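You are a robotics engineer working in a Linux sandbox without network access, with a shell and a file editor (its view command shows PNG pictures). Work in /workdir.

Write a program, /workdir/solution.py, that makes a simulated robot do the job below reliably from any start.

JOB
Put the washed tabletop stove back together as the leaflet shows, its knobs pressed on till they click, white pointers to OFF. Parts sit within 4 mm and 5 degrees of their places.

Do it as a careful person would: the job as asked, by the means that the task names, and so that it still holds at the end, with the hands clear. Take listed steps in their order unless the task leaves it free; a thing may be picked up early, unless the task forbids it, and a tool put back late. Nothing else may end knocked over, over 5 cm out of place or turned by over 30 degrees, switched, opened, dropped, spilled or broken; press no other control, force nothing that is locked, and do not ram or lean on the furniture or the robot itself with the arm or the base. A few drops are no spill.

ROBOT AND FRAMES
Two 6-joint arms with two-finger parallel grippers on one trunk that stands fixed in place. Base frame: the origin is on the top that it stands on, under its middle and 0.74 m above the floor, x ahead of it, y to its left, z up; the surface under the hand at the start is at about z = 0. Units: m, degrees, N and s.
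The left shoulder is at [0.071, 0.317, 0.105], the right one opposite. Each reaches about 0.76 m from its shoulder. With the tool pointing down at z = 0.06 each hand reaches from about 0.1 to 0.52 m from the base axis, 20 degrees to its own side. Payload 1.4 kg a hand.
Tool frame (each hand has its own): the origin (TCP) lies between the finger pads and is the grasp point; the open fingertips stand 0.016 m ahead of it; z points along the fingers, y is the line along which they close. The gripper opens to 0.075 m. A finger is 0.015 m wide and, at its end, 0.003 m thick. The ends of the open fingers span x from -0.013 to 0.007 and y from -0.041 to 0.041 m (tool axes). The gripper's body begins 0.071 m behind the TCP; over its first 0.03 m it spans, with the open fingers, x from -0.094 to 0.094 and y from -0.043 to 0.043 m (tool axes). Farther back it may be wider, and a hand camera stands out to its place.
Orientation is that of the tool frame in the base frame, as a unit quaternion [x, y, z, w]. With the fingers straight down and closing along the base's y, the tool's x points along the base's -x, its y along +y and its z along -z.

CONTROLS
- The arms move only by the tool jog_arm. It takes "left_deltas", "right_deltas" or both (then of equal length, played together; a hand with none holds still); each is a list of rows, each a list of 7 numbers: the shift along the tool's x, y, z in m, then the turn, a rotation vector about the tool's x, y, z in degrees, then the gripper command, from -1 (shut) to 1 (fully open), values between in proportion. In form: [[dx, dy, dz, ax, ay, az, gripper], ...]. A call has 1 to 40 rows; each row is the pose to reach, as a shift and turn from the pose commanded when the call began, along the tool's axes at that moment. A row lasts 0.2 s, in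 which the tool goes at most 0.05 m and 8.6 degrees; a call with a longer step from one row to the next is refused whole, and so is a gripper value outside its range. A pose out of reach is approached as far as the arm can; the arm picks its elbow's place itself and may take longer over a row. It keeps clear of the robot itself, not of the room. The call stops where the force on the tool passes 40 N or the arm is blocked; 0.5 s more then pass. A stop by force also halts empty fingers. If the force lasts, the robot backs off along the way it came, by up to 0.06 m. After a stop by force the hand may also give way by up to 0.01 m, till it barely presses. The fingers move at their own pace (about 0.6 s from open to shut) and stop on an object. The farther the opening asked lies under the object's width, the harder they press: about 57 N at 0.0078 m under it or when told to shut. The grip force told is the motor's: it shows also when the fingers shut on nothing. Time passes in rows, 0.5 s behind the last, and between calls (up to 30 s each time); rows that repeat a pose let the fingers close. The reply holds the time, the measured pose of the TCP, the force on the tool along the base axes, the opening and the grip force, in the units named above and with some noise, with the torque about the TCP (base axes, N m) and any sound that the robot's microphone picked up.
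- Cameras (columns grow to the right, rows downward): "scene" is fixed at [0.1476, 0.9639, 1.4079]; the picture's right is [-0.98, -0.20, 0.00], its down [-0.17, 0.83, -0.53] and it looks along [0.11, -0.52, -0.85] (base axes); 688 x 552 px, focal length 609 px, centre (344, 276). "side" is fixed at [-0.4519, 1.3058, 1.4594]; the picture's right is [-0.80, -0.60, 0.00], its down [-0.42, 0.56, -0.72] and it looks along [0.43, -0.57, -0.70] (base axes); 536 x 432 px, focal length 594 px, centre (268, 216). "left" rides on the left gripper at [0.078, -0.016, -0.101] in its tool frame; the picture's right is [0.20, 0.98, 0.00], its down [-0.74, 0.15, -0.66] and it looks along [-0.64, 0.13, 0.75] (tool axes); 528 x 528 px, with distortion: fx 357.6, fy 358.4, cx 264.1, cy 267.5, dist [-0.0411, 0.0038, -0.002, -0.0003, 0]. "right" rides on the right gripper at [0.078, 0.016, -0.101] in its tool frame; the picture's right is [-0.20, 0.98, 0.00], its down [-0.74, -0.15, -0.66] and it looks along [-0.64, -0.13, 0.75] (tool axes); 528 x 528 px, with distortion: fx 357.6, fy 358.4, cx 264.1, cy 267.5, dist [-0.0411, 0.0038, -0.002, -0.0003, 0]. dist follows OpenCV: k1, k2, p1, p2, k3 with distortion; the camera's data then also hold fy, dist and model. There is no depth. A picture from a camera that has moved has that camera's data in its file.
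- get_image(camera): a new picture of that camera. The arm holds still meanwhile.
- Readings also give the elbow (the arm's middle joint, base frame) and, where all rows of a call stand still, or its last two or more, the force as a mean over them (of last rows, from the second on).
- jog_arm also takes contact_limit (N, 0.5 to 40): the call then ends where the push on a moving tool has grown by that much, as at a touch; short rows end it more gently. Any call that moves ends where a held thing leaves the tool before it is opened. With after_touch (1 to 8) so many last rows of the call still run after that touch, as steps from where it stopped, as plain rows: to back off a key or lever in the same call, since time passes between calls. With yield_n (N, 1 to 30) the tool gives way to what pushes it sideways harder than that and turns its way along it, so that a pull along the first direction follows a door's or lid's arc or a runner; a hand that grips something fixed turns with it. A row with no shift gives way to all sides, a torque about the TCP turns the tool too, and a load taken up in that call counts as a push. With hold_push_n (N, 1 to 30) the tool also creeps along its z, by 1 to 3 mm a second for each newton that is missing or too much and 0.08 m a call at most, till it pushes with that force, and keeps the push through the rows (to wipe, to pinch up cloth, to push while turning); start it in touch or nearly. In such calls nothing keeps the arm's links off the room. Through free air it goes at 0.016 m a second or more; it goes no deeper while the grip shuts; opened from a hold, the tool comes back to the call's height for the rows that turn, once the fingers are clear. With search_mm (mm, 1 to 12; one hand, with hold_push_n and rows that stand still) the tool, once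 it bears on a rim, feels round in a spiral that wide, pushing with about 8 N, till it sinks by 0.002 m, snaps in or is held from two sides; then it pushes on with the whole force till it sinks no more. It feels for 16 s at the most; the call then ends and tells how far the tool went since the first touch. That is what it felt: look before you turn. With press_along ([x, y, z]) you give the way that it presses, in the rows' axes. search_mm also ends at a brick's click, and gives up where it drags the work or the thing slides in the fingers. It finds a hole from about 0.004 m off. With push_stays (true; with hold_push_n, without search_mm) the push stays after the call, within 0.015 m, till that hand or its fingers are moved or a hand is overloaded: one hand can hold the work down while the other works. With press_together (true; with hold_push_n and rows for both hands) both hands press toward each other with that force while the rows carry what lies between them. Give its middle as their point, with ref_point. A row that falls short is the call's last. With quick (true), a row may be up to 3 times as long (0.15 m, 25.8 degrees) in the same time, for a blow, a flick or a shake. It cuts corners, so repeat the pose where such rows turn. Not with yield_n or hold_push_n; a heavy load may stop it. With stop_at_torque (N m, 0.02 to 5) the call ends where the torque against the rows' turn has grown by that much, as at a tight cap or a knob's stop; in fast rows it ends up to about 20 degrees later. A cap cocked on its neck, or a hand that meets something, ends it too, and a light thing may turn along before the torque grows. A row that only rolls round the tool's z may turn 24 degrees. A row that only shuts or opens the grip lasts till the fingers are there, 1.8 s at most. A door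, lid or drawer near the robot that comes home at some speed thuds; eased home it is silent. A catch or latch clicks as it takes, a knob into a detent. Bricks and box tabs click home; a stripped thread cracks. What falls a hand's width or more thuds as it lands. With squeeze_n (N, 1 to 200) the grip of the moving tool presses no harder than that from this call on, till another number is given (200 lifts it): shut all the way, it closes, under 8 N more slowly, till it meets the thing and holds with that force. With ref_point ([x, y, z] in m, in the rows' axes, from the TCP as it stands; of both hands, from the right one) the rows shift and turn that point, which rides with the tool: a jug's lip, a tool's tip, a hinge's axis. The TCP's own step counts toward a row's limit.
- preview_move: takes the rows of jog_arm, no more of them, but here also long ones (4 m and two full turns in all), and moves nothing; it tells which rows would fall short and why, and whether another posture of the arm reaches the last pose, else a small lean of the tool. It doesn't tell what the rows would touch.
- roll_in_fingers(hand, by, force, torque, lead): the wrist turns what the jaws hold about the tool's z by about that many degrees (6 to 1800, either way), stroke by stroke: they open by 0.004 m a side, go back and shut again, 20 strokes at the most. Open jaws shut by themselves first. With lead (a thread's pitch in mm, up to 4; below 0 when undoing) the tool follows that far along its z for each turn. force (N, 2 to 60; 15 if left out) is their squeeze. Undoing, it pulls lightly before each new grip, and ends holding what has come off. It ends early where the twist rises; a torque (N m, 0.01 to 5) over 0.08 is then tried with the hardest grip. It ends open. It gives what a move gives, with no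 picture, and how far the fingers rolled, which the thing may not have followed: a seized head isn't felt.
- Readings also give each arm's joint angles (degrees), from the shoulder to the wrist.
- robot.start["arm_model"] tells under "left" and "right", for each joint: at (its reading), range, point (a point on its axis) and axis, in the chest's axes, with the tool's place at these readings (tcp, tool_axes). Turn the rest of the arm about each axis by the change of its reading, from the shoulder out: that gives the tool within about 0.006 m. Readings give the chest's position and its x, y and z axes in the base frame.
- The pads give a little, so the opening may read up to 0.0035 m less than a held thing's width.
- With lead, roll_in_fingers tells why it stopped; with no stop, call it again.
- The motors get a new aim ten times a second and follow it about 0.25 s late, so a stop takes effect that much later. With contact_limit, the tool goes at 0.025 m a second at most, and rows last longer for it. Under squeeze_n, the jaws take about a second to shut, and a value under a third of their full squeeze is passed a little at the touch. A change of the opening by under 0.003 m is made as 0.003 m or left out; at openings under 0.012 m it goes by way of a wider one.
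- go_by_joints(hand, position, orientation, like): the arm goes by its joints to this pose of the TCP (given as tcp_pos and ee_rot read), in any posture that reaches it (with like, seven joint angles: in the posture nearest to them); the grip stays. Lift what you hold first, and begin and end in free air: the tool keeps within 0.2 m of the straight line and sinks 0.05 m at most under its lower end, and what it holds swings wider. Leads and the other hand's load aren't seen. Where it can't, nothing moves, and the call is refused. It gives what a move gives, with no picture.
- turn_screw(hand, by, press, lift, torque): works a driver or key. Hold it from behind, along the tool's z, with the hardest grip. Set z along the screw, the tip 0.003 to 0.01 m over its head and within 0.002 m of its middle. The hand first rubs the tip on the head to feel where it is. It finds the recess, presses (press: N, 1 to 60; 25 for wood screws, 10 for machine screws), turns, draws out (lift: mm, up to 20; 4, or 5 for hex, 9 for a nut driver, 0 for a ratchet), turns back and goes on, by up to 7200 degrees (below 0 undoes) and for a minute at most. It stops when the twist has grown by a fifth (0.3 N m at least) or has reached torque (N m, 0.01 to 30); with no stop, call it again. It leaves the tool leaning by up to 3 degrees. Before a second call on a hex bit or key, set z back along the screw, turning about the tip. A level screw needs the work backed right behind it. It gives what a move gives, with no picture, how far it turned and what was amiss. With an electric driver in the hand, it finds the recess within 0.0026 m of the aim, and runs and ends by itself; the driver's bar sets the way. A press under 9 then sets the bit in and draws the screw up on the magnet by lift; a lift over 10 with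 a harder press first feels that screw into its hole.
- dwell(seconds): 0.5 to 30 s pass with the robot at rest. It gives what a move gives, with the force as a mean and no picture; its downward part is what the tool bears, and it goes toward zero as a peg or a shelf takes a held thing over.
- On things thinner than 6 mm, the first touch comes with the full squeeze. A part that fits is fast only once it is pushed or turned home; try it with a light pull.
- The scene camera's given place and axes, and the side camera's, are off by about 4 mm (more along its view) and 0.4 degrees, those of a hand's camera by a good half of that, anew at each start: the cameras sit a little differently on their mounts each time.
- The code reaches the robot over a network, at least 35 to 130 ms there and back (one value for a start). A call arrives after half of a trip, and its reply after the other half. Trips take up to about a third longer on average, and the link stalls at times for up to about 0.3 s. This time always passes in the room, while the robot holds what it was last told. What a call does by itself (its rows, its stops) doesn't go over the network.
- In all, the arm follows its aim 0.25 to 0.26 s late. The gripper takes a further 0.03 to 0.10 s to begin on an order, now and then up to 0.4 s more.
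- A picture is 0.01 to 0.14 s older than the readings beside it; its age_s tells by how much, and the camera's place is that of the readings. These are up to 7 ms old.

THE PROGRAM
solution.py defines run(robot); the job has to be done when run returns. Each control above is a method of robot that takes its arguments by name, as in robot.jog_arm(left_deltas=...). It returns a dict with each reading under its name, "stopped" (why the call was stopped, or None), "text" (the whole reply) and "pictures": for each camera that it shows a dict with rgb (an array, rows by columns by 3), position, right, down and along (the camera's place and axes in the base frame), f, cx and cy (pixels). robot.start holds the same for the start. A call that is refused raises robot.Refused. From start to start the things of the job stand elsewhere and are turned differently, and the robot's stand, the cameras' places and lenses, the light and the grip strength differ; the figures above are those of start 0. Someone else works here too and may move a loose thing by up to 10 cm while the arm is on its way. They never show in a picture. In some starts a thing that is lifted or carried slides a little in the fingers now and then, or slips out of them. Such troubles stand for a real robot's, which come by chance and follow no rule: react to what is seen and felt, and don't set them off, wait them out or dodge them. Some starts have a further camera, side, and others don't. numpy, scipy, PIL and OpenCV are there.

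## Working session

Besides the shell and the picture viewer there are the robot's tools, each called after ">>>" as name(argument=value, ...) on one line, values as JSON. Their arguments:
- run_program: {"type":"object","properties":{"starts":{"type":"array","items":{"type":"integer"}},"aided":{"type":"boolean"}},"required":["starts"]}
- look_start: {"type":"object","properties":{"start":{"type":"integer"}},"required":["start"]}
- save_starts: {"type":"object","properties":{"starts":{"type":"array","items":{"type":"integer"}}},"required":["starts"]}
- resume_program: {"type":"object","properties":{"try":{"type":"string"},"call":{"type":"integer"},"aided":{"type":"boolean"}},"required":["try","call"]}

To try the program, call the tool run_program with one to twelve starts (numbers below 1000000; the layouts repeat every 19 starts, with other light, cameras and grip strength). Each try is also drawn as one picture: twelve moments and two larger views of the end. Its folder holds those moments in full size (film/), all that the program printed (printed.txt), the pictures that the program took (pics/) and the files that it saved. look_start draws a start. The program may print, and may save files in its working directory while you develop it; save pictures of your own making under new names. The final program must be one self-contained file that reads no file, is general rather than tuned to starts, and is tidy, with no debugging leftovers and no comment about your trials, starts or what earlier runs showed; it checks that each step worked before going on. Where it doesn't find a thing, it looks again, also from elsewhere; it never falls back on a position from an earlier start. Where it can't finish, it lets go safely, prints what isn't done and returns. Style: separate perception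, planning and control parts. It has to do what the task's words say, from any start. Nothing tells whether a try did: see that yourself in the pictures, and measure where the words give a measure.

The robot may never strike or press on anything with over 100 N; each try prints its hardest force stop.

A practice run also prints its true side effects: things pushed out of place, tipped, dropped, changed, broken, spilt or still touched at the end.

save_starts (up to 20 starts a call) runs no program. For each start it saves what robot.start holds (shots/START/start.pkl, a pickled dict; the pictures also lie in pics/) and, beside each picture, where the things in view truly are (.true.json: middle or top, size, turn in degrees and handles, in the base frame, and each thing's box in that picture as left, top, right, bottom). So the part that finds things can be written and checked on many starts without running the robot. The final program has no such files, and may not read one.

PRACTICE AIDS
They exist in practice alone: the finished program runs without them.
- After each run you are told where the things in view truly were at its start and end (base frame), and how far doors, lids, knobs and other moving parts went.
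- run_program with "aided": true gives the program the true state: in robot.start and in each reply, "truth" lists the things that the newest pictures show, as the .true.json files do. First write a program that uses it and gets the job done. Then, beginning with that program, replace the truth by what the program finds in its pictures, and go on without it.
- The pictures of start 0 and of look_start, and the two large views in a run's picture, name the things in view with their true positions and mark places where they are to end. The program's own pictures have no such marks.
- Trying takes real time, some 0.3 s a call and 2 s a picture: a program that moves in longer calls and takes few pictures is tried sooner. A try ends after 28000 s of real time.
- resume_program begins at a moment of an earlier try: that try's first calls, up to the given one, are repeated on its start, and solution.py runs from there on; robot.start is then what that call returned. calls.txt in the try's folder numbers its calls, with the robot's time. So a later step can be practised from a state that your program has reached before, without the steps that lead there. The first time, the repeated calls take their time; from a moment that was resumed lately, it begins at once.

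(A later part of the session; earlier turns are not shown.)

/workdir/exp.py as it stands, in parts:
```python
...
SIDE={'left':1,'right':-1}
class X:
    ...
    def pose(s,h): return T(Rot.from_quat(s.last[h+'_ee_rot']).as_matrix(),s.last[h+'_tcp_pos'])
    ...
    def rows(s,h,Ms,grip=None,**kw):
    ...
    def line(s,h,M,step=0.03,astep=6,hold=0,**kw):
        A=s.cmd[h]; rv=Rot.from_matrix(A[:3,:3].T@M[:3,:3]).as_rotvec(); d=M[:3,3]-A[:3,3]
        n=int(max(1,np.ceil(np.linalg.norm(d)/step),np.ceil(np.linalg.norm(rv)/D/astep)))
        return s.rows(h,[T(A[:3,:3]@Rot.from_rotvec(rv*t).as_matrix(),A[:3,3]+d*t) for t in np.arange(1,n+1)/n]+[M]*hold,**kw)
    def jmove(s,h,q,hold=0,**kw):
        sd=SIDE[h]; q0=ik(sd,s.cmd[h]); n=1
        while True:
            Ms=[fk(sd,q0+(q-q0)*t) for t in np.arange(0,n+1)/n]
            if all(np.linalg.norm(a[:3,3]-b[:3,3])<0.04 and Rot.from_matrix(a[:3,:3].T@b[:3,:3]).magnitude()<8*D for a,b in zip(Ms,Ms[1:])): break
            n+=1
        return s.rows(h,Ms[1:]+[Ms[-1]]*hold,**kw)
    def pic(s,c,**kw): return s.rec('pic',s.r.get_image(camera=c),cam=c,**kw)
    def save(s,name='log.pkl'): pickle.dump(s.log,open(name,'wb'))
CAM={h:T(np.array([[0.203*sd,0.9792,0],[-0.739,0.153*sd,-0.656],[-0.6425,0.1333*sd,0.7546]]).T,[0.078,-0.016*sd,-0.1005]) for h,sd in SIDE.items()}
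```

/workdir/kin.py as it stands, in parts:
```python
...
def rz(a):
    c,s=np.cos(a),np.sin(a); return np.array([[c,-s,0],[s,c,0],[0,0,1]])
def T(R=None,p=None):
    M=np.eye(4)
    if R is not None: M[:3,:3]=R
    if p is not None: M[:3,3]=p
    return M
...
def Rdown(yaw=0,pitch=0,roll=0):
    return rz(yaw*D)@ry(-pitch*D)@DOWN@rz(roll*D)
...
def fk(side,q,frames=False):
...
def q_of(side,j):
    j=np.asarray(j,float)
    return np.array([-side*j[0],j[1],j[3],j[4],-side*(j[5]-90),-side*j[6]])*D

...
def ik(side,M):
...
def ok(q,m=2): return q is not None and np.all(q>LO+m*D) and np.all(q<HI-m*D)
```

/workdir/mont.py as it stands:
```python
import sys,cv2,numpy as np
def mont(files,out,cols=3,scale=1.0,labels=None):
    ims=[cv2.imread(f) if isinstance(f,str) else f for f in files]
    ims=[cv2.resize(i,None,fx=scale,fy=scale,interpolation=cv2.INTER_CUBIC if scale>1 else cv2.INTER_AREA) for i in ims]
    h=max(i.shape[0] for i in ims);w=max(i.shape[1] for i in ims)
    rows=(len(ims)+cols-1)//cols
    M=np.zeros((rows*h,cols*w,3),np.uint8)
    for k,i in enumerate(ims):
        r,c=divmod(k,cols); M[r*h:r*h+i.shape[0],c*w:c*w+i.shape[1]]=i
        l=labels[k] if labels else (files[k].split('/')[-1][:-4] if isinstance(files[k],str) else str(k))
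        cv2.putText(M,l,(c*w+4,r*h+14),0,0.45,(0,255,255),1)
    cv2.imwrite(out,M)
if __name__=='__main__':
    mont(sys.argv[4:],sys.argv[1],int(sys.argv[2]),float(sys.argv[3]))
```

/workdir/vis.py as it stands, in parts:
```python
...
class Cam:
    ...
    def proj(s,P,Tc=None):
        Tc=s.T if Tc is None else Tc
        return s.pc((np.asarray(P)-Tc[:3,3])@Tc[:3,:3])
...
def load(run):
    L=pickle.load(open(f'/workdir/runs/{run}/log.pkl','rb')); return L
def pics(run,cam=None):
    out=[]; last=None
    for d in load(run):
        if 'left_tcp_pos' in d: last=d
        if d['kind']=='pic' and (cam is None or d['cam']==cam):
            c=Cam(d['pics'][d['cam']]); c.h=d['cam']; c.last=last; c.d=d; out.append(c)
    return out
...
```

View /workdir/v/a.png

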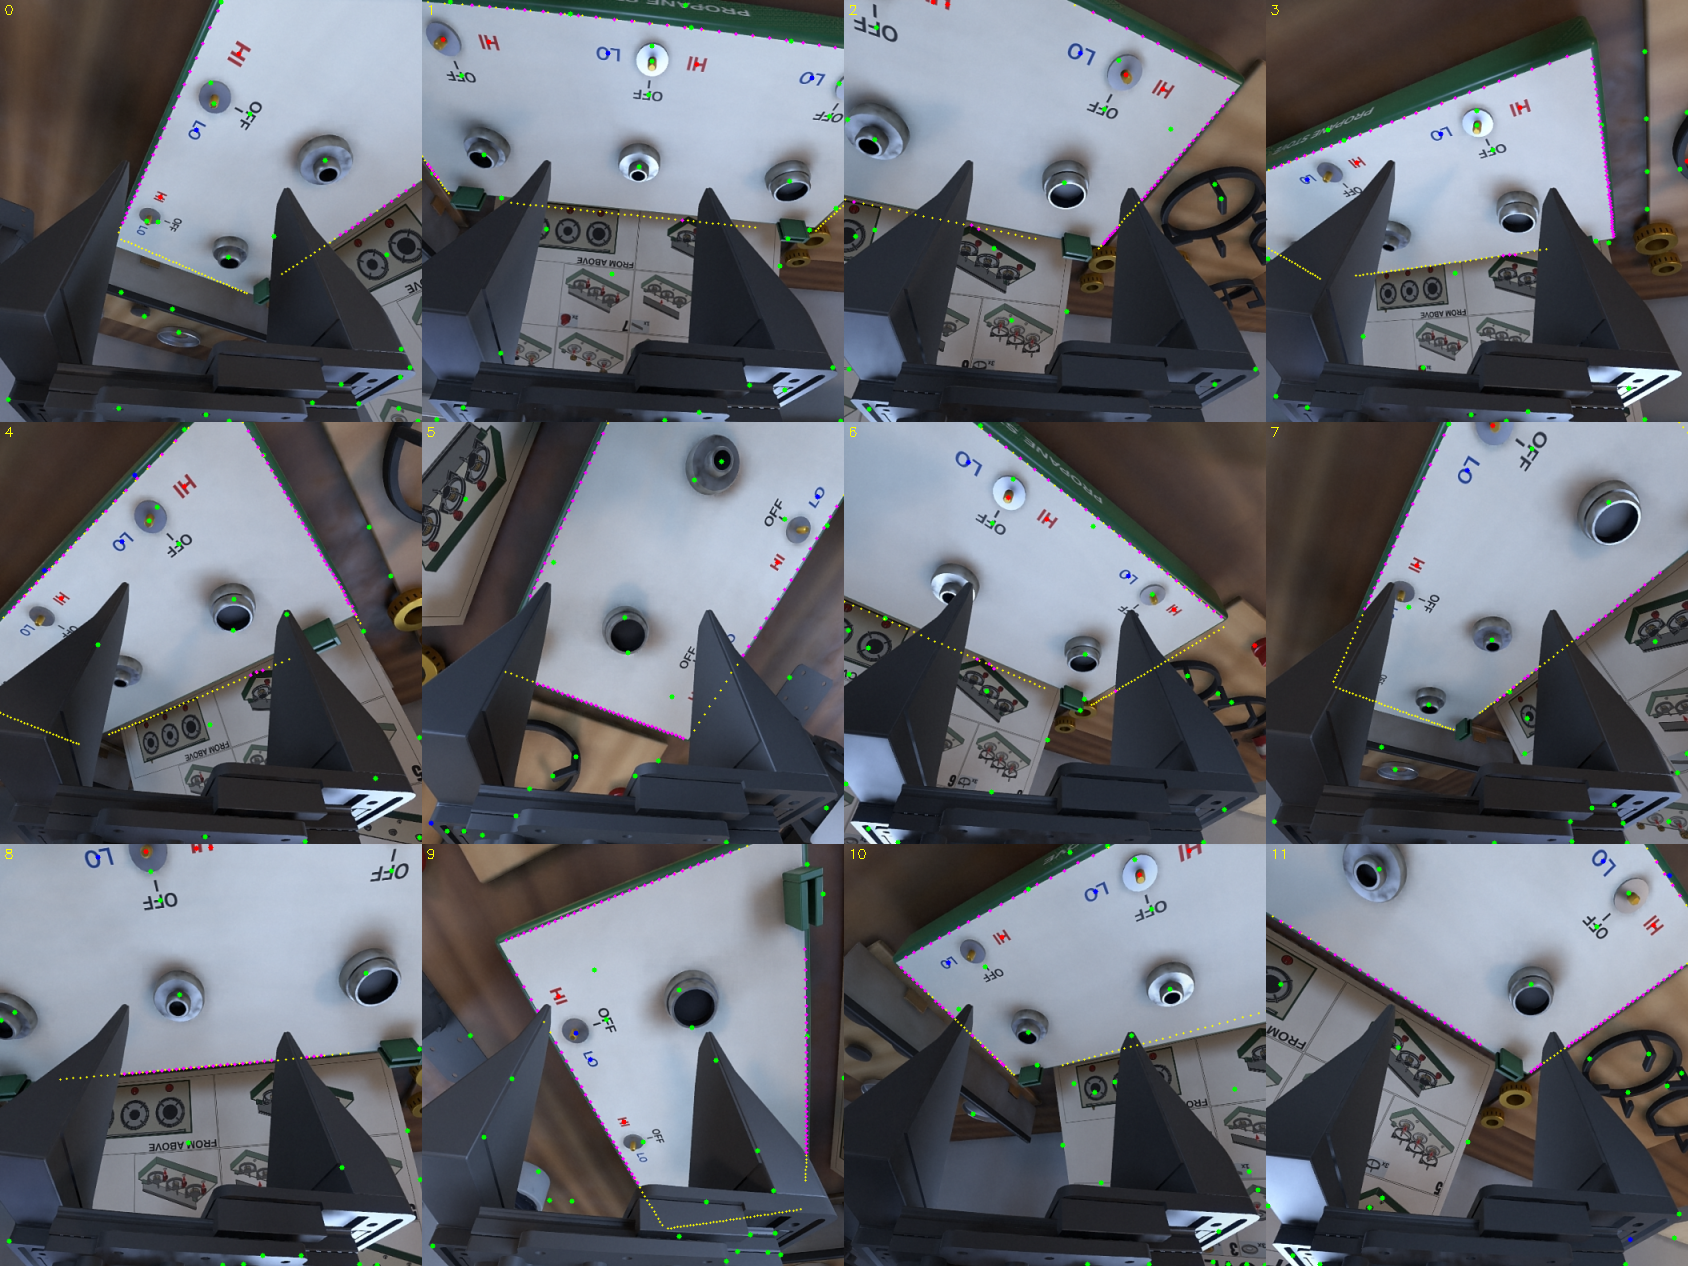

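```bash
cd /workdir; cat > cal1.py <<'E'
from vis import *
import sys
np.set_printoptions(precision=2,suppress=True,linewidth=160)
def se3(v): return T(Rot.from_rotvec(v[3:]).as_matrix(),v[:3])
G=dict(xf=-0.1035,xb=0.1035,yh=0.2235,hi=0.032,lo=-0.032,xo=-0.052,yo=0.,pitch=0.15,xh=-0.08,xl=-0.08,xm=0.02,zm=0.03,zt=0.)
RM=[0.0108,0.0068,0.0155]
def words(G):
    W=[]
    for k in (-1,0,1):
        y=k*G['pitch']; W+=[('hi',[G['xh'],y+G['hi'],G['zt']]),('lo',[G['xl'],y+G['lo'],G['zt']]),('off',[G['xo'],y+G['yo'],G['zt']]),(k,[G['xm'],y,G['zm']])]
    return W
def ell(cx,a,b): t=np.linspace(0,2*np.pi,25); return np.c_[cx+a*np.cos(t),b*np.sin(t)]
STR={'hi':[[(-5.6,-5),(-5.6,5)],[(1,-5),(1,5)],[(-5.6,0),(1,0)],[(5.6,-5),(5.6,5)]],
 'lo':[[(-7.5,-5),(-7.5,4.1),(-1.5,4.1)],ell(3.8,3.8,4.2)],
 'off':[ell(-7.5,3.4,3.7),[(-1,4.5),(-1,-3.6),(4.3,-3.6)],[(-1,0.2),(4,0.2)],[(6.6,4.5),(6.6,-3.6),(12,-3.6)],[(6.6,0.2),(11.7,0.2)]]}
def tmpl(k,res):
    n=8; u=res*1000/n
    if k in STR:
        w,h=int((15 if k=='off' else 12)/res/1000),int(7/res/1000); im=np.zeros(((2*h+1)*n,(2*w+1)*n),'u1'); o=np.array(im.shape[::-1])/2-0.5
        for s in STR[k]: cv2.polylines(im,[np.round((np.array(s)/u+o)*16).astype('i4')],False,255,int(round(1.7/u)),cv2.LINE_8,4)
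    else:
        r=RM[k+1]; w=int((r+0.0025)/res); im=np.zeros(((2*w+1)*n,)*2,'u1'); o=im.shape[0]/2-0.5
        cv2.circle(im,(int(o*16),)*2,int(r*1000/u*16),255,-1,cv2.LINE_8,4)
    im=cv2.resize(im.astype('f4'),None,fx=1/n,fy=1/n,interpolation=cv2.INTER_AREA); return cv2.GaussianBlur(-im,(0,0),0.0005/res)
def match(c,Tc,k,w,rg,res):
    t=tmpl(k,res); m=int(np.ceil(rg/res)); h,wd=t.shape[0]//2+m,t.shape[1]//2+m
    ys,xs=np.meshgrid(-np.arange(-wd,wd+1)*res+w[1],-np.arange(-h,h+1)*res+w[0])
    uv=c.proj(np.stack([xs,ys,0*xs+w[2]],-1),Tc).astype('f4')
    p=cv2.remap(c.g,uv[...,0],uv[...,1],cv2.INTER_LINEAR,borderValue=150); p+=np.random.default_rng(0).normal(0,2,p.shape).astype('f4')*(rg>0.01)
    return cv2.matchTemplate(p,t,cv2.TM_CCOEFF_NORMED),m
def peak(s,m,res):
    i,j=np.unravel_index(s.argmax(),s.shape)
    if min(i,j)==0 or max(i,j)==2*m: return 0,np.zeros(3)
    f=lambda a,b,d:0.5*(a-d)/(a-2*b+d-1e-9)
    return s[i,j],-np.array([i+f(*s[i-1:i+2,j])-m,j+f(*s[i,j-1:j+2])-m,0])*res
def plate(G,n=40):
    t=np.linspace(0.03,0.97,n); P=[];N=[]
    for i,(a,b,nn) in enumerate([((G['xf'],-G['yh']),(G['xf'],G['yh']),(-1,0)),((G['xb'],-.16),(G['xb'],.16),(1,0)),((G['xf'],G['yh']),(G['xb'],G['yh']),(0,1)),((G['xf'],-G['yh']),(G['xb'],-G['yh']),(0,-1))]):
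        P.append(np.c_[np.outer(1-t,a)+np.outer(t,b),0*t]); N.append(np.tile([*nn,0.],(n,1)))
    return np.vstack(P),np.vstack(N)
def edges(c,Tc,G,Rg):
    P,N=plate(G); tg=np.cross(N,[0,0,1.]); uv=c.proj(P,Tc); t2=c.proj(P+tg*1e-3,Tc)-uv; n2=np.c_[t2[:,1],-t2[:,0]]; n2/=np.linalg.norm(n2,axis=1)[:,None]+1e-9
    n2*=np.sign(((c.proj(P+N*1e-3,Tc)-uv)*n2).sum(1))[:,None]
    s=np.arange(-Rg-4,Rg+4.01,0.5); U=(uv[:,None]+n2[:,None]*s[None,:,None]).astype('f4')
    pr=cv2.remap(c.rgb.astype('f4'),U[...,0],U[...,1],cv2.INTER_LINEAR); r=pr[...,0]
    g=r[:,6:-10]-r[:,10:-6]; ins=pr[:,2:-14]+3; out=pr[:,10:-6]+3
    green=np.log(out[...,1]/out[...,0])-np.log(ins[...,1]/ins[...,0]); wh=np.log(ins.max(2)/ins.min(2))<0.35
    sc=g*np.clip(0.5+green*4,0,1)*wh; k=sc.argmax(1); i=np.arange(len(k)); kk=np.clip(k,2,g.shape[1]-3)
    kk=kk-1+g[i[:,None],kk[:,None]+[-1,0,1]].argmax(1)
    a,b,d=g[i,kk-1],g[i,kk],g[i,kk+1]; off=s[8:-8][kk]+0.5*np.clip(0.5*(a-d)/(a-2*b+d-1e-6),-1,1)
    z=((P-Tc[:3,3])@Tc[:3,2])
    good=(sc[i,k]>20)&(uv>6).all(1)&(uv<522).all(1)&(z>0.03)
    return i[good],(uv+n2*off[:,None])[good],n2[good]
def resid(c,Tc,G,ob):
    W=np.array([w[1] for w in words(G)]); P,_=plate(G); wi,wu,ei,eu,en=ob
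    return np.r_[((c.proj(W[wi],Tc)-wu)*np.where(wi%4==3,1,2)[:,None]).ravel() if len(wi) else [],((c.proj(P[ei],Tc)-eu)*en).sum(1)]
def gn(f,v,sc,prior,n=4):
    for _ in range(n):
        r=f(v); J=np.array([(f(v+e*1e-6)-r)/1e-6 for e in np.eye(len(v))]).T; w=1/(1+(r/sc)**2)/(sc*sc)
        v=v-np.linalg.solve(J.T@(J*w[:,None])+np.diag(prior),J.T@(w*r)+prior*v)
    return v
def track(c,S,G,T0=None):
    c.g=c.rgb.astype('f4').mean(2); W=words(G); v=np.zeros(6)
    if T0 is None:
        T0=np.linalg.inv(S)@c.T; acc=0
        for k,w in W:
            s,m=match(c,T0,k,w,0.06,0.001); acc=acc+cv2.GaussianBlur(cv2.dilate(np.clip(s-0.5,0,1),np.ones((11,11))),(0,0),3)
        i,j=np.unravel_index(acc.argmax(),acc.shape); v[:3]=T0[:3,:3].T@np.array([i-m,j-m,0])*0.001
        plan=((14,0.02,8),(14,0.015,4),(8,0.008,2),(4,0.004,1),(2,0.002,0.7))
    else: plan=((4,0.004,1),(2,0.002,0.7))
    for Rg,rg,sc in plan:
        Tc=T0@se3(v); wi=[];wu=[]; res=0.001 if rg>0.005 else 0.0005
        for i,(k,w) in enumerate(W):
            q,d=peak(*match(c,Tc,k,w,rg,res),res)
            if q>(0.6 if rg>0.005 else 0.7): wi.append(i); wu.append(c.proj(w+d,Tc))
        ob=(np.array(wi,int),np.array(wu).reshape(-1,2),*edges(c,Tc,G,Rg))
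        v=gn(lambda v:resid(c,T0@se3(v),G,ob),v,sc,np.array([1/0.02**2]*3+[1/0.07**2]*3))
    c.ob=ob; c.Tc=T0@se3(v); del c.g; return c.Tc
if __name__=='__main__':
    runs={'004_start0':(0.32,0.1,0),'004_start19':(0.32,0.1,0),'004_start11':(0.323,0.098,2)}
    C=[]
    for r,(x,y,a) in runs.items():
        for c in pics(r):
            if c.h!='scene': c.S=T(rz(a*D),[x,y,0.05]); c.run=r; C.append(c)
    for it in range(5):
        U=[c for c in C if track(c,c.S,G,c.Tc if it in(1,3,4) else None) is not None and len(c.ob[0])>=4 and len(c.ob[2])>25]
        keys=['xb','xf','yh','hi','yo','xo','xl','xm','zm']; n=len(keys)
        H=np.zeros((n,n)); g=np.zeros(n); rms=[]
        for c in U:
            def f(v):
                G2=dict(G); 
                for k,d in zip(keys,v[6:]): G2[k]+=d
                return resid(c,c.Tc@se3(v[:6]),G2,c.ob)
            r=f(np.zeros(6+n)); J=np.array([(f(e*1e-6)-r)/1e-6 for e in np.eye(6+n)]).T; w=1/(1+(r/1.)**2)
            A=J.T@(J*w[:,None])+np.diag([1e3]*3+[40]*3+[0]*n); b=J.T@(w*r); Ai=np.linalg.inv(A[:6,:6])
            H+=A[6:,6:]-A[6:,:6]@Ai@A[:6,6:]; g+=b[6:]-A[6:,:6]@Ai@b[:6]; rms.append(np.median(abs(r))); c.H=A[:6,:6]
        keys2=keys; H+=np.eye(n)*1e4
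        d=-np.linalg.solve(H,g)
        for k,x in zip(keys,d): G[k]+=x
        print(len(U),np.median(rms),{k:round(float(v)*1000,2) for k,v in G.items()})
    pickle.dump((G,[dict(run=c.run,h=c.h,S=c.S,T=c.T,Tc=c.Tc,H=c.H,last=c.last,n=(len(c.ob[0]),len(c.ob[2])),i=C.index(c)%44) for c in U]),open('cal1.pkl','wb'))
    for c in U[:36]:
        E=c.S@c.Tc; print(c.h,len(c.ob[0]),len(c.ob[2]),(E[:3,3]-c.T[:3,3])*1000,Rot.from_matrix(E[:3,:3]@c.T[:3,:3].T).as_rotvec()/D,np.sqrt(np.diag(np.linalg.inv(c.H)))[:3]*300)
E
export OMP_NUM_THREADS=1; time python3 cal1.py
```

```text
13 0.21539983451696698 {'xf': -103.28, 'xb': 103.83, 'yh': 230.02, 'hi': 32.11, 'lo': -32.0, 'xo': -51.4, 'yo': 0.16, 'pitch': 150.0, 'xh': -80.0, 'xl': -80.04, 'xm': 20.0, 'zm': 30.0, 'zt': 0.0}
54 0.14252430786999204 {'xf': -103.16, 'xb': 103.69, 'yh': 231.82, 'hi': 32.15, 'lo': -32.0, 'xo': -51.29, 'yo': 0.16, 'pitch': 150.0, 'xh': -80.0, 'xl': -80.06, 'xm': 20.0, 'zm': 30.0, 'zt': 0.0}
89 0.11679721477688852 {'xf': -103.13, 'xb': 104.13, 'yh': 232.76, 'hi': 32.14, 'lo': -32.0, 'xo': -51.27, 'yo': 0.2, 'pitch': 150.0, 'xh': -80.0, 'xl': -80.05, 'xm': 20.18, 'zm': 30.06, 'zt': 0.0}
89 0.09328833783556356 {'xf': -103.12, 'xb': 104.15, 'yh': 232.84, 'hi': 32.15, 'lo': -32.0, 'xo': -51.26, 'yo': 0.21, 'pitch': 150.0, 'xh': -80.0, 'xl': -80.05, 'xm': 20.03, 'zm': 29.83, 'zt': 0.0}
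90 0.0902453761933647 {'xf': -103.13, 'xb': 104.15, 'yh': 232.85, 'hi': 32.15, 'lo': -32.0, 'xo': -51.27, 'yo': 0.21, 'pitch': 150.0, 'xh': -80.0, 'xl': -80.05, 'xm': 20.05, 'zm': 29.78, 'zt': 0.0}
left 6 77 [7.1  8.43 1.41] [1.92 1.38 0.83] [0.14 0.21 0.12]
left 7 70 [ 3.74  4.62 -1.19] [1.82 1.51 0.69] [0.11 0.14 0.05]
left 4 61 [3.73 4.29 1.18] [0.71 1.68 0.64] [0.17 0.17 0.06]
left 5 95 [2.09 9.56 0.18] [0.07 1.74 0.42] [0.17 0.14 0.07]
left 5 97 [ 4.15 10.35  1.37] [-0.03  1.61  0.84] [0.17 0.18 0.07]
left 5 71 [ 4.11  2.38 -0.87] [1.41 1.64 0.94] [0.14 0.23 0.09]
left 4 72 [5.52 9.28 1.78] [1.17 1.58 0.66] [0.17 0.22 0.1 ]
left 6 100 [11.83 10.27 -1.44] [0.27 1.75 0.65] [0.32 0.14 0.08]
left 6 81 [ 5.81  7.25 -0.3 ] [2.14 1.28 0.77] [0.16 0.21 0.07]
left 4 50 [12.52  5.38 -0.71] [2.26 0.9  0.92] [0.32 0.42 0.17]
left 6 83 [4.31 6.01 0.97] [1.85 1.31 0.76] [0.16 0.27 0.09]
left 6 64 [ 8.01 10.55 -0.14] [-0.33  1.7   0.7 ] [0.16 0.18 0.09]
left 5 70 [ 6.1   5.25 -0.98] [2.17 1.15 0.76] [0.13 0.18 0.06]
left 4 77 [ 5.58  2.96 -0.92] [2.43 0.86 0.69] [0.2  0.22 0.08]
left 5 79 [4.2  5.92 1.63] [2.06 1.29 0.46] [0.14 0.23 0.09]
right 6 113 [  7.82 -15.7    4.16] [-4.38  1.34 -0.79] [0.22 0.27 0.23]
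right 6 65 [12.53 -9.27  3.54] [-5.19 -0.53 -0.85] [0.32 0.14 0.17]
right 4 55 [ 12.48 -11.45   1.68] [-4.21  1.81 -0.5 ] [0.31 0.32 0.11]
right 6 85 [13.49 -9.21  0.58] [-4.92  0.37 -0.92] [0.13 0.16 0.05]
right 5 77 [ 12.73 -14.45  -0.44] [-4.17  1.09 -0.68] [0.25 0.29 0.16]
right 6 106 [ 12.14 -11.56   4.03] [-4.68  0.9  -0.85] [0.16 0.23 0.09]
right 6 113 [  8.69 -13.66   5.89] [-4.16  1.95 -0.53] [0.23 0.26 0.21]
right 6 87 [ 13.02 -10.87   2.63] [-4.61  0.32 -0.68] [0.22 0.22 0.07]
right 6 99 [ 11.92 -10.58   2.8 ] [-4.85  0.64 -0.51] [0.15 0.17 0.07]
right 6 88 [ 12.92 -10.73   3.69] [-4.64  0.73 -0.84] [0.17 0.2  0.06]
right 4 72 [ 14.81 -10.29  -6.67] [-4.78  0.35 -0.77] [0.17 0.17 0.07]
right 5 105 [ 11.02 -11.48   5.04] [-4.58  1.62 -0.8 ] [0.19 0.24 0.08]
right 5 81 [ 12.11 -13.52   1.76] [-4.3   0.85 -0.73] [0.26 0.3  0.12]
right 5 99 [ 12.05 -11.81   4.11] [-4.69  0.19 -0.93] [0.24 0.23 0.07]
left 6 43 [8.53 4.59 0.77] [1.81 1.64 1.11] [0.17 0.39 0.15]
left 6 46 [ 7.23  4.25 -0.37] [1.64 1.58 0.93] [0.13 0.17 0.06]
left 4 58 [7.38 5.54 1.45] [0.48 1.7  0.87] [0.17 0.17 0.06]
left 5 81 [5.76 7.66 1.15] [-0.07  2.17  0.82] [0.2  0.16 0.08]
left 5 84 [7.08 7.39 1.42] [-0.    1.79  1.09] [0.17 0.2  0.07]
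left 5 51 [ 6.64  3.81 -0.86] [1.32 1.37 1.3 ] [0.17 0.3  0.09]
left 4 45 [7.52 5.72 2.07] [1.18 1.9  0.94] [0.2  0.3  0.11]
real	0m43.081s
user	0m41.659s
sys	0m0.188s
```

```bash
cd /workdir; cat > cal2.py <<'E'
from vis import *
import kin
from exp import CAM,SIDE
from scipy.optimize import least_squares
np.set_printoptions(precision=2,suppress=True,linewidth=180)
def se3(v): return T(Rot.from_rotvec(v[3:]).as_matrix(),v[:3])
def lg(M): return np.r_[M[:3,3],Rot.from_matrix(M[:3,:3]).as_rotvec()]
G,U=pickle.load(open('cal1.pkl','rb'))
# read-kinematics check
res=[]
for r in ('004_start0','004_start11'):
    L=[d for d in load(r) if d['kind']=='jog']
    for d in L:
        h=d['hand']; q=q_of(SIDE[h],d[h+'_joint angles']); M=fk(SIDE[h],q); R=Rot.from_quat(d[h+'_ee_rot']).as_matrix()
        res.append((SIDE[h],q,T(R,d[h+'_tcp_pos']),ik(SIDE[h],d['cmd'][h])))
def setk(v):
    kin.UP=v[0]; kin.FA=np.array([v[1],0,v[2]]); kin.W1=v[3]; kin.TOOL=np.array([v[4],v[5],v[6]])
def f(v):
    setk(v); return np.concatenate([(fk(s,q)[:3,3]-M[:3,3]) for s,q,M,_ in res])*1000
o=least_squares(f,[0.264,-0.06,0.245,0.0706,0.044,0,0.1686]); print('kin',o.x*1000,np.std(o.fun)); print('rot',np.std([lg(np.linalg.inv(fk(s,q))@M)[3:]/D for s,q,M,_ in res],0))
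for k in range(2,14): print('cmd-read',(res[k][3]-res[k][1])/D,' move',(res[k][3]-res[k-1][3])/D)
kin.L2=np.hypot(kin.FA[0],kin.FA[2]); kin.A2=np.arctan2(-kin.FA[0],kin.FA[2])
for u in U[:40:3]:
    d=u['last'];h=u['h']; print(lg(np.linalg.inv(fk(SIDE[h],q_of(SIDE[h],d[h+'_joint angles']))@CAM[h])@u['T'])*[1e3,1e3,1e3,57.3,57.3,57.3])
E
python3 cal2.py
```

```text
kin [263.98 -60.44 244.91  74.62  43.97   0.02 166.12] 0.2134807902486685
rot [0.06 0.06 0.06]
cmd-read [ 0.16 -0.51  0.14 -0.4  -0.47 -0.04]  move [-48.85  -2.65  14.09   5.28   6.89  25.74]
cmd-read [-0.19 -0.69  0.13 -0.73 -0.26 -0.61]  move [ -1.54  -5.38  -0.3   -1.13 -16.18 -67.98]
cmd-read [-0.02 -0.14  0.59  0.05  0.44  0.03]  move [24.87 -1.94  9.36  2.78  1.7   7.85]
cmd-read [ 0.92 -0.16  0.47 -0.6   0.79  0.86]  move [ 11.14 -18.63  13.78  -1.65  13.85  54.72]
cmd-read [ 0.17  0.74 -0.67  0.4  -0.26  0.52]  move [ -0.55  13.9  -11.24   3.6   -5.56  16.16]
cmd-read [ 0.59  0.42 -0.27 -0.31  0.79  0.14]  move [  19.52    9.68   -3.6    -4.71   23.25 -140.17]
cmd-read [-0.23 -0.63  0.24  0.27 -0.27  0.31]  move [-46.22  -8.14  -0.39   6.19 -30.76  39.37]
cmd-read [ 0.48 -0.13  0.79 -1.06  0.5   0.63]  move [ 6.51  0.1   1.14 -3.03  9.37 99.72]
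cmd-read [ 0.05  0.87 -0.94  0.6  -0.44 -0.41]  move [ -0.34  22.51 -22.33   5.06  -4.24 -51.85]
cmd-read [ 0.07 -0.41  0.49 -0.64 -0.21  0.27]  move [ 12.73 -23.19  27.83  -1.34  -5.47 115.48]
cmd-read [ 0.05  0.63 -0.68 -0.42  0.34 -0.06]  move [ -31.22   14.04  -24.47   -7.38    8.15 -113.53]
cmd-read [ 0.19  0.36  0.27  0.21 -0.34 -0.22]  move [ 33.64  -0.37   2.85   8.03  -4.38 -32.06]
[-0.28 -0.28  0.21  0.    0.02 -0.12]
[-0.43 -0.35  0.2   0.07  0.09 -0.05]
[ 0.01 -0.07  0.01  0.08  0.01  0.  ]
[ 0.11 -0.46 -0.24 -0.01 -0.08 -0.1 ]
[ 0.   -0.24  0.16  0.06  0.1  -0.01]
[ 0.7   0.79  0.32 -0.09  0.11  0.09]
[ 1.06 -0.02 -0.38  0.01  0.07  0.03]
[ 0.54  0.78  0.24 -0.1   0.06  0.03]
[ 0.95  0.29 -0.33 -0.01  0.11 -0.03]
[ 0.98 -0.57  0.09  0.06  0.06  0.08]
[ 0.22 -0.06  0.11 -0.12 -0.18 -0.11]
[ 0.04 -0.24 -0.16 -0.14 -0.2   0.13]
[-0.21 -0.61  0.01 -0.08 -0.04  0.12]
[ 0.06 -0.48  0.1   0.   -0.11  0.  ]
```

```bash
cd /workdir; sed -i 's/^UP=.*/UP=0.264; FA=np.array([-0.0604,0,0.2449]); W1=0.0742; TOOL=np.array([0.044,0,0.1665])/' kin.py; cat > cal3.py <<'E'
from vis import *
import kin,sys
from exp import CAM,SIDE
from scipy.optimize import least_squares
np.set_printoptions(precision=2,suppress=True,linewidth=180)
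def se3(v): return T(Rot.from_rotvec(v[3:]).as_matrix(),v[:3])
def lg(M): return np.r_[M[:3,3],Rot.from_matrix(M[:3,:3]).as_rotvec()]
G,U=pickle.load(open('cal1.pkl','rb'))
def grav(s,q):
    M,P,A=fk(s,q,True)
    com=[(1.3,(P[1]+P[2])/2,1),(1.0,(P[2]+P[3])/2,2),(0.4,P[4],3),(0.7,P[4]+M[:3,:3]@[0.01,0,0.06],5)]
    return np.array([sum(A[j]@np.cross(c-P[j],[0,0,-9.81*m]) for m,c,l in com if l>=j) for j in range(6)])
def jac(s,q):
    M,P,A=fk(s,q,True); return P,A
for u in U:
    s=SIDE[u['h']]; u['s']=s; d=u['last']; h=u['h']
    u['q']=q_of(s,d[h+'_joint angles']); u['g']=grav(s,u['q']); u['e']=ik(s,d['cmd'][h])-u['q']
    u['q2']=ik(s,u['T']@np.linalg.inv(CAM[h]))
groups=sorted({(u['run'],u['h']) for u in U})
def model(v,u,flags):
    k=groups.index((u['run'],u['h'])); g=v[:24]; p=v[24+18*k:42+18*k]
    dq=p[:6]+flags[0]*g[6:12]*u['g']+flags[1]*g[12:18]*np.tanh(u['e']/(0.2*D))+flags[2]*g[18:24]*np.tanh(u['g']/0.05)+flags[3]*p[12:18]*u['g']
    M0=fk(u['s'],u['q']); M=fk(u['s'],u['q']+dq)@np.linalg.inv(M0)@u['T']@se3(p[6:12])
    S=u['S']@T(rz(g[4]),g[1:4]); Tc=u['Tc'].copy(); Tc[:3,3]*=0.9667+g[0]
    return lg(np.linalg.inv(S@Tc)@M)
for u in U:
    C=np.linalg.inv(u['H'])*0.25**2+np.diag([0.0004**2]*3+[(0.08*D)**2]*3); u['W']=np.linalg.cholesky(np.linalg.inv(C)).T
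n=24+18*len(groups)
sig=np.r_[0.05,0.01,0.003,0.01,0.01,1,[0.05]*6,[0.05]*12,np.tile([0.05]*6+[0.002]*3+[0.005]*3+[0.01]*6,len(groups))]
for flags in ((0,0,0,0),(1,0,0,0),(1,1,0,0),(1,1,1,0),(1,1,1,1)):
    v=np.zeros(n)
    for it in range(3):
        Js=[];rs=[]
        for u in U:
            k=groups.index((u['run'],u['h'])); r=model(v,u,flags); J=np.zeros((6,n))
            for i in [*range(24),*range(24+18*k,42+18*k)]:
                w=v.copy(); w[i]+=1e-6; J[:,i]=(model(w,u,flags)-r)/1e-6
            rw=u['W']@r; w=1/np.sqrt(1+rw@rw/30); Js.append(u['W']@J*w); rs.append(rw*w)
        J=np.vstack(Js+[np.diag(1/sig)]); r=np.r_[np.concatenate(rs),v/sig]; v-=np.linalg.lstsq(J,r,rcond=None)[0]
    R=np.array([model(v,u,flags) for u in U])*[1e3,1e3,1e3,57.3,57.3,57.3]
    print(flags,'cost',(r@r).round(),'mad',1.48*np.median(abs(R),0),'scale',round(0.9667+v[0],4),'stove',v[1:4]*1000,v[4]/D)
    print('  flex',v[6:12]/D,'bl',v[12:18]/D,'gs',v[18:24]/D)
    if flags[2]:
      for k,gp in enumerate(groups):
        p=v[24+18*k:42+18*k]; print('  ',gp,p[:6]/D,p[6:9]*1000,p[9:12]/D,p[12:]/D)
print(np.array([u['g'] for u in U]).mean(0),np.array([u['g'] for u in U]).std(0))
E
export OMP_NUM_THREADS=1; time python3 cal3.py
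```

```text
(0, 0, 0, 0) cost 1035.0 mad [0.63 0.58 0.65 0.18 0.12 0.18] scale 0.9723 stove [-14.87  -0.75   9.24] -0.10109290830469259
  flex [-0.  0. -0.  0. -0.  0.] bl [-0.  0.  0.  0. -0. -0.] gs [-0. -0.  0.  0.  0.  0.]
(1, 0, 0, 0) cost 894.0 mad [0.63 0.61 0.66 0.11 0.15 0.15] scale 0.9736 stove [-16.47  -1.67   5.14] -0.2916876779132302
  flex [-0.    0.12  0.25  0.88  0.86  4.77] bl [-0.  0.  0.  0. -0.  0.] gs [ 0.  0.  0.  0.  0. -0.]
(1, 1, 0, 0) cost 814.0 mad [0.55 0.58 0.58 0.1  0.12 0.13] scale 0.9724 stove [-16.28  -1.61   4.71] -0.2732868636949011
  flex [-0.    0.14  0.04  0.87  0.55  2.39] bl [-0.12 -0.07 -0.03 -0.03 -0.03 -0.06] gs [ 0. -0. -0.  0.  0. -0.]
(1, 1, 1, 0) cost 812.0 mad [0.54 0.57 0.57 0.1  0.12 0.13] scale 0.9724 stove [-16.29  -1.63   4.57] -0.2764299646653151
  flex [-0.    0.14  0.01  0.87  1.45  0.03] bl [-0.12 -0.07 -0.03 -0.03 -0.03 -0.06] gs [-0.   -0.39  0.5   0.01 -0.07  0.22]
   ('004_start0', 'left') [-0.33 -0.18  0.32  1.32  0.05 -0.69] [ 1.41 -1.39 -1.58] [-0.21  0.23  0.1 ] [ 0.  0. -0. -0.  0.  0.]
   ('004_start0', 'right') [-0.05 -0.01 -0.17  3.17  2.51  0.51] [0.47 1.45 3.31] [ 0.11  0.   -0.01] [ 0. -0. -0. -0.  0. -0.]
   ('004_start11', 'left') [ 0.14  1.08 -0.52  2.77 -0.03  1.5 ] [-0.29 -0.04 -0.65] [-0.12  0.23  0.25] [-0.  0. -0. -0. -0. -0.]
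   ('004_start11', 'right') [ 0.25 -1.36  1.    0.86  0.45  3.19] [ 0.03 -2.89 -2.53] [-0.04 -0.07 -0.03] [ 0. -0. -0.  0.  0. -0.]
   ('004_start19', 'left') [-0.46  0.02  0.23  1.37 -0.01 -1.12] [1.83 1.19 0.69] [-0.24  0.09 -0.04] [ 0.  0. -0. -0. -0. -0.]
   ('004_start19', 'right') [ 0.26  0.07 -0.37  3.08  2.44  0.76] [-0.94 -0.05  1.18] [0.26 0.02 0.1 ] [-0.  0.  0.  0.  0.  0.]
(1, 1, 1, 1) cost 762.0 mad [0.52 0.54 0.39 0.11 0.12 0.14] scale 0.9714 stove [-16.51  -0.62   4.63] -0.07428961770143741
  flex [ 0.    0.13 -0.02  0.88  1.6   0.03] bl [-0.12 -0.07 -0.03 -0.03 -0.04 -0.06] gs [-0.   -0.3   0.59  0.02 -0.1   0.21]
   ('004_start0', 'left') [-0.24 -0.71  0.03  1.27  0.05 -0.8 ] [ 1.46 -1.03 -1.8 ] [-0.22  0.25  0.12] [ 0.    0.08  0.15 -0.45  0.02 -0.  ]
   ('004_start0', 'right') [0.01 0.5  1.04 3.22 2.46 0.36] [0.52 1.44 3.53] [ 0.11 -0.03 -0.05] [ 0.   -0.07 -0.35 -0.23 -0.31 -0.03]
   ('004_start11', 'left') [ 0.26  1.05 -1.7   2.75 -0.08  1.41] [-0.57 -0.46 -0.11] [-0.16  0.17  0.21] [-0.   -0.03  0.31  1.06  0.28 -0.01]
   ('004_start11', 'right') [ 0.33 -1.26  0.72  0.88  0.45  3.07] [ 0.03 -2.71 -2.28] [-0.03 -0.05 -0.02] [-0.    0.01  0.04 -0.2   0.27  0.07]
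   ('004_start19', 'left') [-0.36 -0.52  1.13  1.24 -0.03 -1.23] [1.82 1.63 0.36] [-0.25  0.08 -0.04] [ 0.    0.08 -0.14 -0.07  0.16 -0.02]
   ('004_start19', 'right') [ 0.35  0.65 -0.64  3.19  2.47  0.65] [-1.06 -0.25  1.49] [0.25 0.06 0.13] [ 0.   -0.07 -0.01 -0.06 -0.36 -0.01]
[ 0.    4.41  4.02  0.17  0.01 -0.  ] [0.   1.42 0.08 0.09 0.03 0.  ]
real	0m9.975s
user	0m9.576s
sys	0m0.141s
```

```bash
cd /workdir; cat >> exp.py <<'E'
def lookpose(h,tg,d,yaw,pitch,roll=0,v=-0.3):
    R=Rdown(yaw,pitch,roll); C=CAM[h]; ray=R@C[:3,:3]@[0,v,1]; ray/=np.linalg.norm(ray)
    return T(R,np.array(tg)-ray*d-R@C[:3,3])
def look(x,h,tg,d,yaw,pitch,roll=0,v=-0.3,zmin=0.075,**kw):
    M=lookpose(h,tg,d,yaw,pitch,roll,v); q=ik(SIDE[h],M)
    if not ok(q) or M[2,3]<zmin: print('skip',h,tg,yaw,pitch,M[:3,3].round(3),None if q is None else (q/D).round()); return
    q0=ik(SIDE[h],x.cmd[h]); up=lambda q:q+np.array([0,-12,0,-5,0,0])*D
    if np.abs(q-q0).max()>25*D: x.jmove(h,up(q0)); x.jmove(h,up(q))
    x.jmove(h,q,hold=1); x.pic(h,**kw)
E
cat > solution.py <<'E'
import sys,time,os; sys.path.insert(0,'/workdir')
from exp import *
def run(robot):
    x=X(robot)
    for h in SIDE:
        M=x.pose(h); x.line(h,T(Rdown(0,25),M[:3,3]+[0,0,0.1]))
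    q0=ik(1,T(Rdown(-20,20),[0.35,0.2,0.17])); x.jmove('left',q0,hold=2)
    a=np.r_[np.arange(0,2.01,0.15),np.arange(2,-2.01,-0.15),np.arange(-2,0.01,0.15),[0]*6]
    for v in a: x.rows('left',[fk(1,q0+v*D)]); x.log[-1]['tri']=v
    h='left'
    for yaw,p in ((0,0),(-40,20),(40,10)): look(x,h,[0.47,0.488,0.02],0.17,yaw,p,tag='ring')
    look(x,h,[0.52,0.39,0.02],0.17,0,20,tag='ring')
    for yaw,p in ((0,0),(0,25),(60,0)): look(x,h,[0.346,0.45,0.03],0.2,yaw,p,v=-0.35,zmin=0.085,tag='sup')
    for yaw,p in ((40,-20),(20,-10),(100,0)): look(x,h,[0.22,0.461,0.02],0.16,yaw,p,zmin=0.07,tag='knob')
    x.jmove(h,ik(1,T(Rdown(0,20),[0.3,0.35,0.2])))
    for yaw,p in ((0,0),(-70,-10),(70,-10),(0,-25)): look(x,h,[0.40,0.28,0.07],0.15,yaw,p,zmin=0.11,tag='clip')
    for yaw,p in ((-30,-25),(-80,-10),(-20,-10)): look(x,h,[0.228,0.1,0.06],0.14,yaw,p,zmin=0.11,tag='stem')
    h='right'
    for yaw,p in ((0,10),(-40,20)): look(x,h,[0.554,-0.3,0.02],0.2,yaw,p,zmin=0.1,tag='bowl')
    for yaw,p in ((-50,0),(-50,-15),(-50,20)): look(x,h,[0.439,-0.482,0.02],0.17,yaw,p,zmin=0.06,tag='bowl')
    for yaw,p in ((0,0),(0,25)): look(x,h,[0.341,-0.281,0.02],0.17,yaw,p,zmin=0.07,tag='cover')
    x.jmove(h,ik(-1,T(Rdown(0,20),[0.3,-0.3,0.2])))
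    for tg,yaw,p in ((0.3,0,0),(0.22,60,-10),(0.22,0,-25),(0.39,70,10),(0.55,20,10),(0.3,-70,10)): look(x,h,[tg,-0.195,0.07],0.2,yaw,p,zmin=0.12,tag='guard')
    # gripper seen from the other hand
    x.jmove('right',ik(-1,T(Rdown(90,35),[0.3,-0.17,0.24])))
    for yaw,g in ((0,1),(-90,1),(-90,-1),(-150,-1),(0,-1)):
        x.jmove('left',ik(1,T(Rdown(yaw,0) if yaw else Rdown(0,10),[0.28,0.06,0.125])),grip=g,hold=3); x.pic('right',tag='grip'); x.pic('left',tag='own')
    x.save()
E

```

```text
(no output)
```

>>> run_program(starts=[0])

```text
start 0: the program ran to its end; ended at 134 s after 124 calls; force stops 0; side effects: none; picture: runs/005_start0/film.png
truly, at the start (base frame, m): green tabletop stove middle [0.32, 0.1, 0.04], turned -90.0 degrees; drip bowl middle [0.554, -0.3, 0.017], turned -91.0 degrees; large flame ring middle [0.47, 0.488, 0.019], turned -89.0 degrees; large flame cover middle [0.341, -0.281, 0.017], turned -92.0 degrees; pot support middle [0.342, 0.61, 0.033], turned -89.0 degrees; drip bowl middle [0.439, -0.482, 0.017], turned 80.0 degrees; small flame ring middle [0.559, 0.394, 0.019], turned 81.0 degrees; small flame cover middle [0.316, -0.391, 0.017], turned 162.0 degrees; pot support middle [0.346, 0.45, 0.033], turned -89.0 degrees; drip bowl middle [0.203, -0.478, 0.017], turned 87.0 degrees; medium flame ring middle [0.488, 0.378, 0.019], turned 156.0 degrees; medium flame cover middle [0.257, -0.288, 0.017], turned 9.0 degrees; pot support middle [0.536, 0.667, 0.031], turned -87.0 degrees; wind guard middle [0.388, -0.198, 0.048], turned -2.0 degrees; red stove knob middle [0.22, 0.461, 0.023], turned 124.0 degrees; red stove knob middle [0.147, 0.467, 0.013], turned -36.0 degrees
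truly, at the end (base frame, m): green tabletop stove middle [0.32, 0.1, 0.04], turned -90.0 degrees; drip bowl middle [0.554, -0.3, 0.017], turned -91.0 degrees; large flame ring middle [0.527, 0.548, 0.019], turned -89.0 degrees; large flame cover middle [0.341, -0.281, 0.017], turned -92.0 degrees; pot support middle [0.342, 0.61, 0.033], turned -89.0 degrees; drip bowl middle [0.439, -0.482, 0.017], turned 80.0 degrees; small flame ring middle [0.559, 0.394, 0.019], turned 81.0 degrees; small flame cover middle [0.316, -0.391, 0.017], turned 162.0 degrees; pot support middle [0.346, 0.45, 0.033], turned -89.0 degrees; drip bowl middle [0.203, -0.478, 0.017], turned 87.0 degrees; medium flame ring middle [0.488, 0.378, 0.019], turned 156.0 degrees; medium flame cover middle [0.257, -0.288, 0.017], turned 9.0 degrees; pot support middle [0.536, 0.667, 0.031], turned -87.0 degrees; wind guard middle [0.388, -0.198, 0.048], turned -2.0 degrees; red stove knob middle [0.22, 0.461, 0.023], turned 124.0 degrees; red stove knob middle [0.147, 0.467, 0.013], turned -36.0 degrees
skip left [0.47, 0.488, 0.02] 0 0 [0.479 0.49  0.074] None
skip left [0.47, 0.488, 0.02] -40 20 [0.464 0.496 0.074] [28. 37. 66. 69. 18. 66.]
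skip left [0.52, 0.39, 0.02] 0 20 [0.51  0.392 0.074] [12. 34. 72. 55.  4. 11.]
skip left [0.22, 0.461, 0.02] 40 -20 [0.24  0.481 0.058] [44. 26. 94. 79. -1.  4.]
skip left [0.22, 0.461, 0.02] 20 -10 [0.239 0.471 0.062] [ 38.  14. 106.  70.  -3.  18.]
skip left [0.22, 0.461, 0.02] 100 0 [0.215 0.474 0.065] [ 56.  -0. 119.  62.  -0. -44.]
skip left [0.4, 0.28, 0.07] 0 0 [0.418 0.283 0.106] [-2. 29. 72. 79. -0. -2.]
skip left [0.4, 0.28, 0.07] -70 -10 [0.411 0.259 0.103] [-16.  29.  76.  81.  -8.  53.]
skip left [0.4, 0.28, 0.07] 70 -10 [0.405 0.303 0.103] [ 11.  25.  82.  79.   9. -59.]
skip left [0.4, 0.28, 0.07] 0 -25 [0.431 0.283 0.095] None
skip left [0.228, 0.1, 0.06] -30 -25 [0.257 0.088 0.075] [-42.  37.  77.  91.   5. -11.]
skip left [0.228, 0.1, 0.06] -80 -10 [0.237 0.075 0.083] [-57.  21.  92.  76.  -4.  22.]
skip left [0.228, 0.1, 0.06] -20 -10 [0.254 0.095 0.083] [-41.  20.  93.  76.   4. -21.]
skip right [0.554, -0.3, 0.02] 0 10 [ 0.537 -0.299  0.1  ] None
skip right [0.554, -0.3, 0.02] -40 20 [ 0.531 -0.28   0.096] [ 4. 40. 56. 69. 14. 42.]
skip right [0.439, -0.482, 0.02] -50 -15 [ 0.453 -0.501  0.07 ] None
skip right [0.22, -0.195, 0.07] 60 -10 [ 0.225 -0.185  0.151] [ 41.   2.  99.  88.   3. -18.]
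skip right [0.22, -0.195, 0.07] 0 -25 [ 0.252 -0.194  0.145] [19. 17. 89. 97. -8. 18.]
skip right [0.55, -0.195, 0.07] 20 10 [ 0.534 -0.2    0.15 ] None
```

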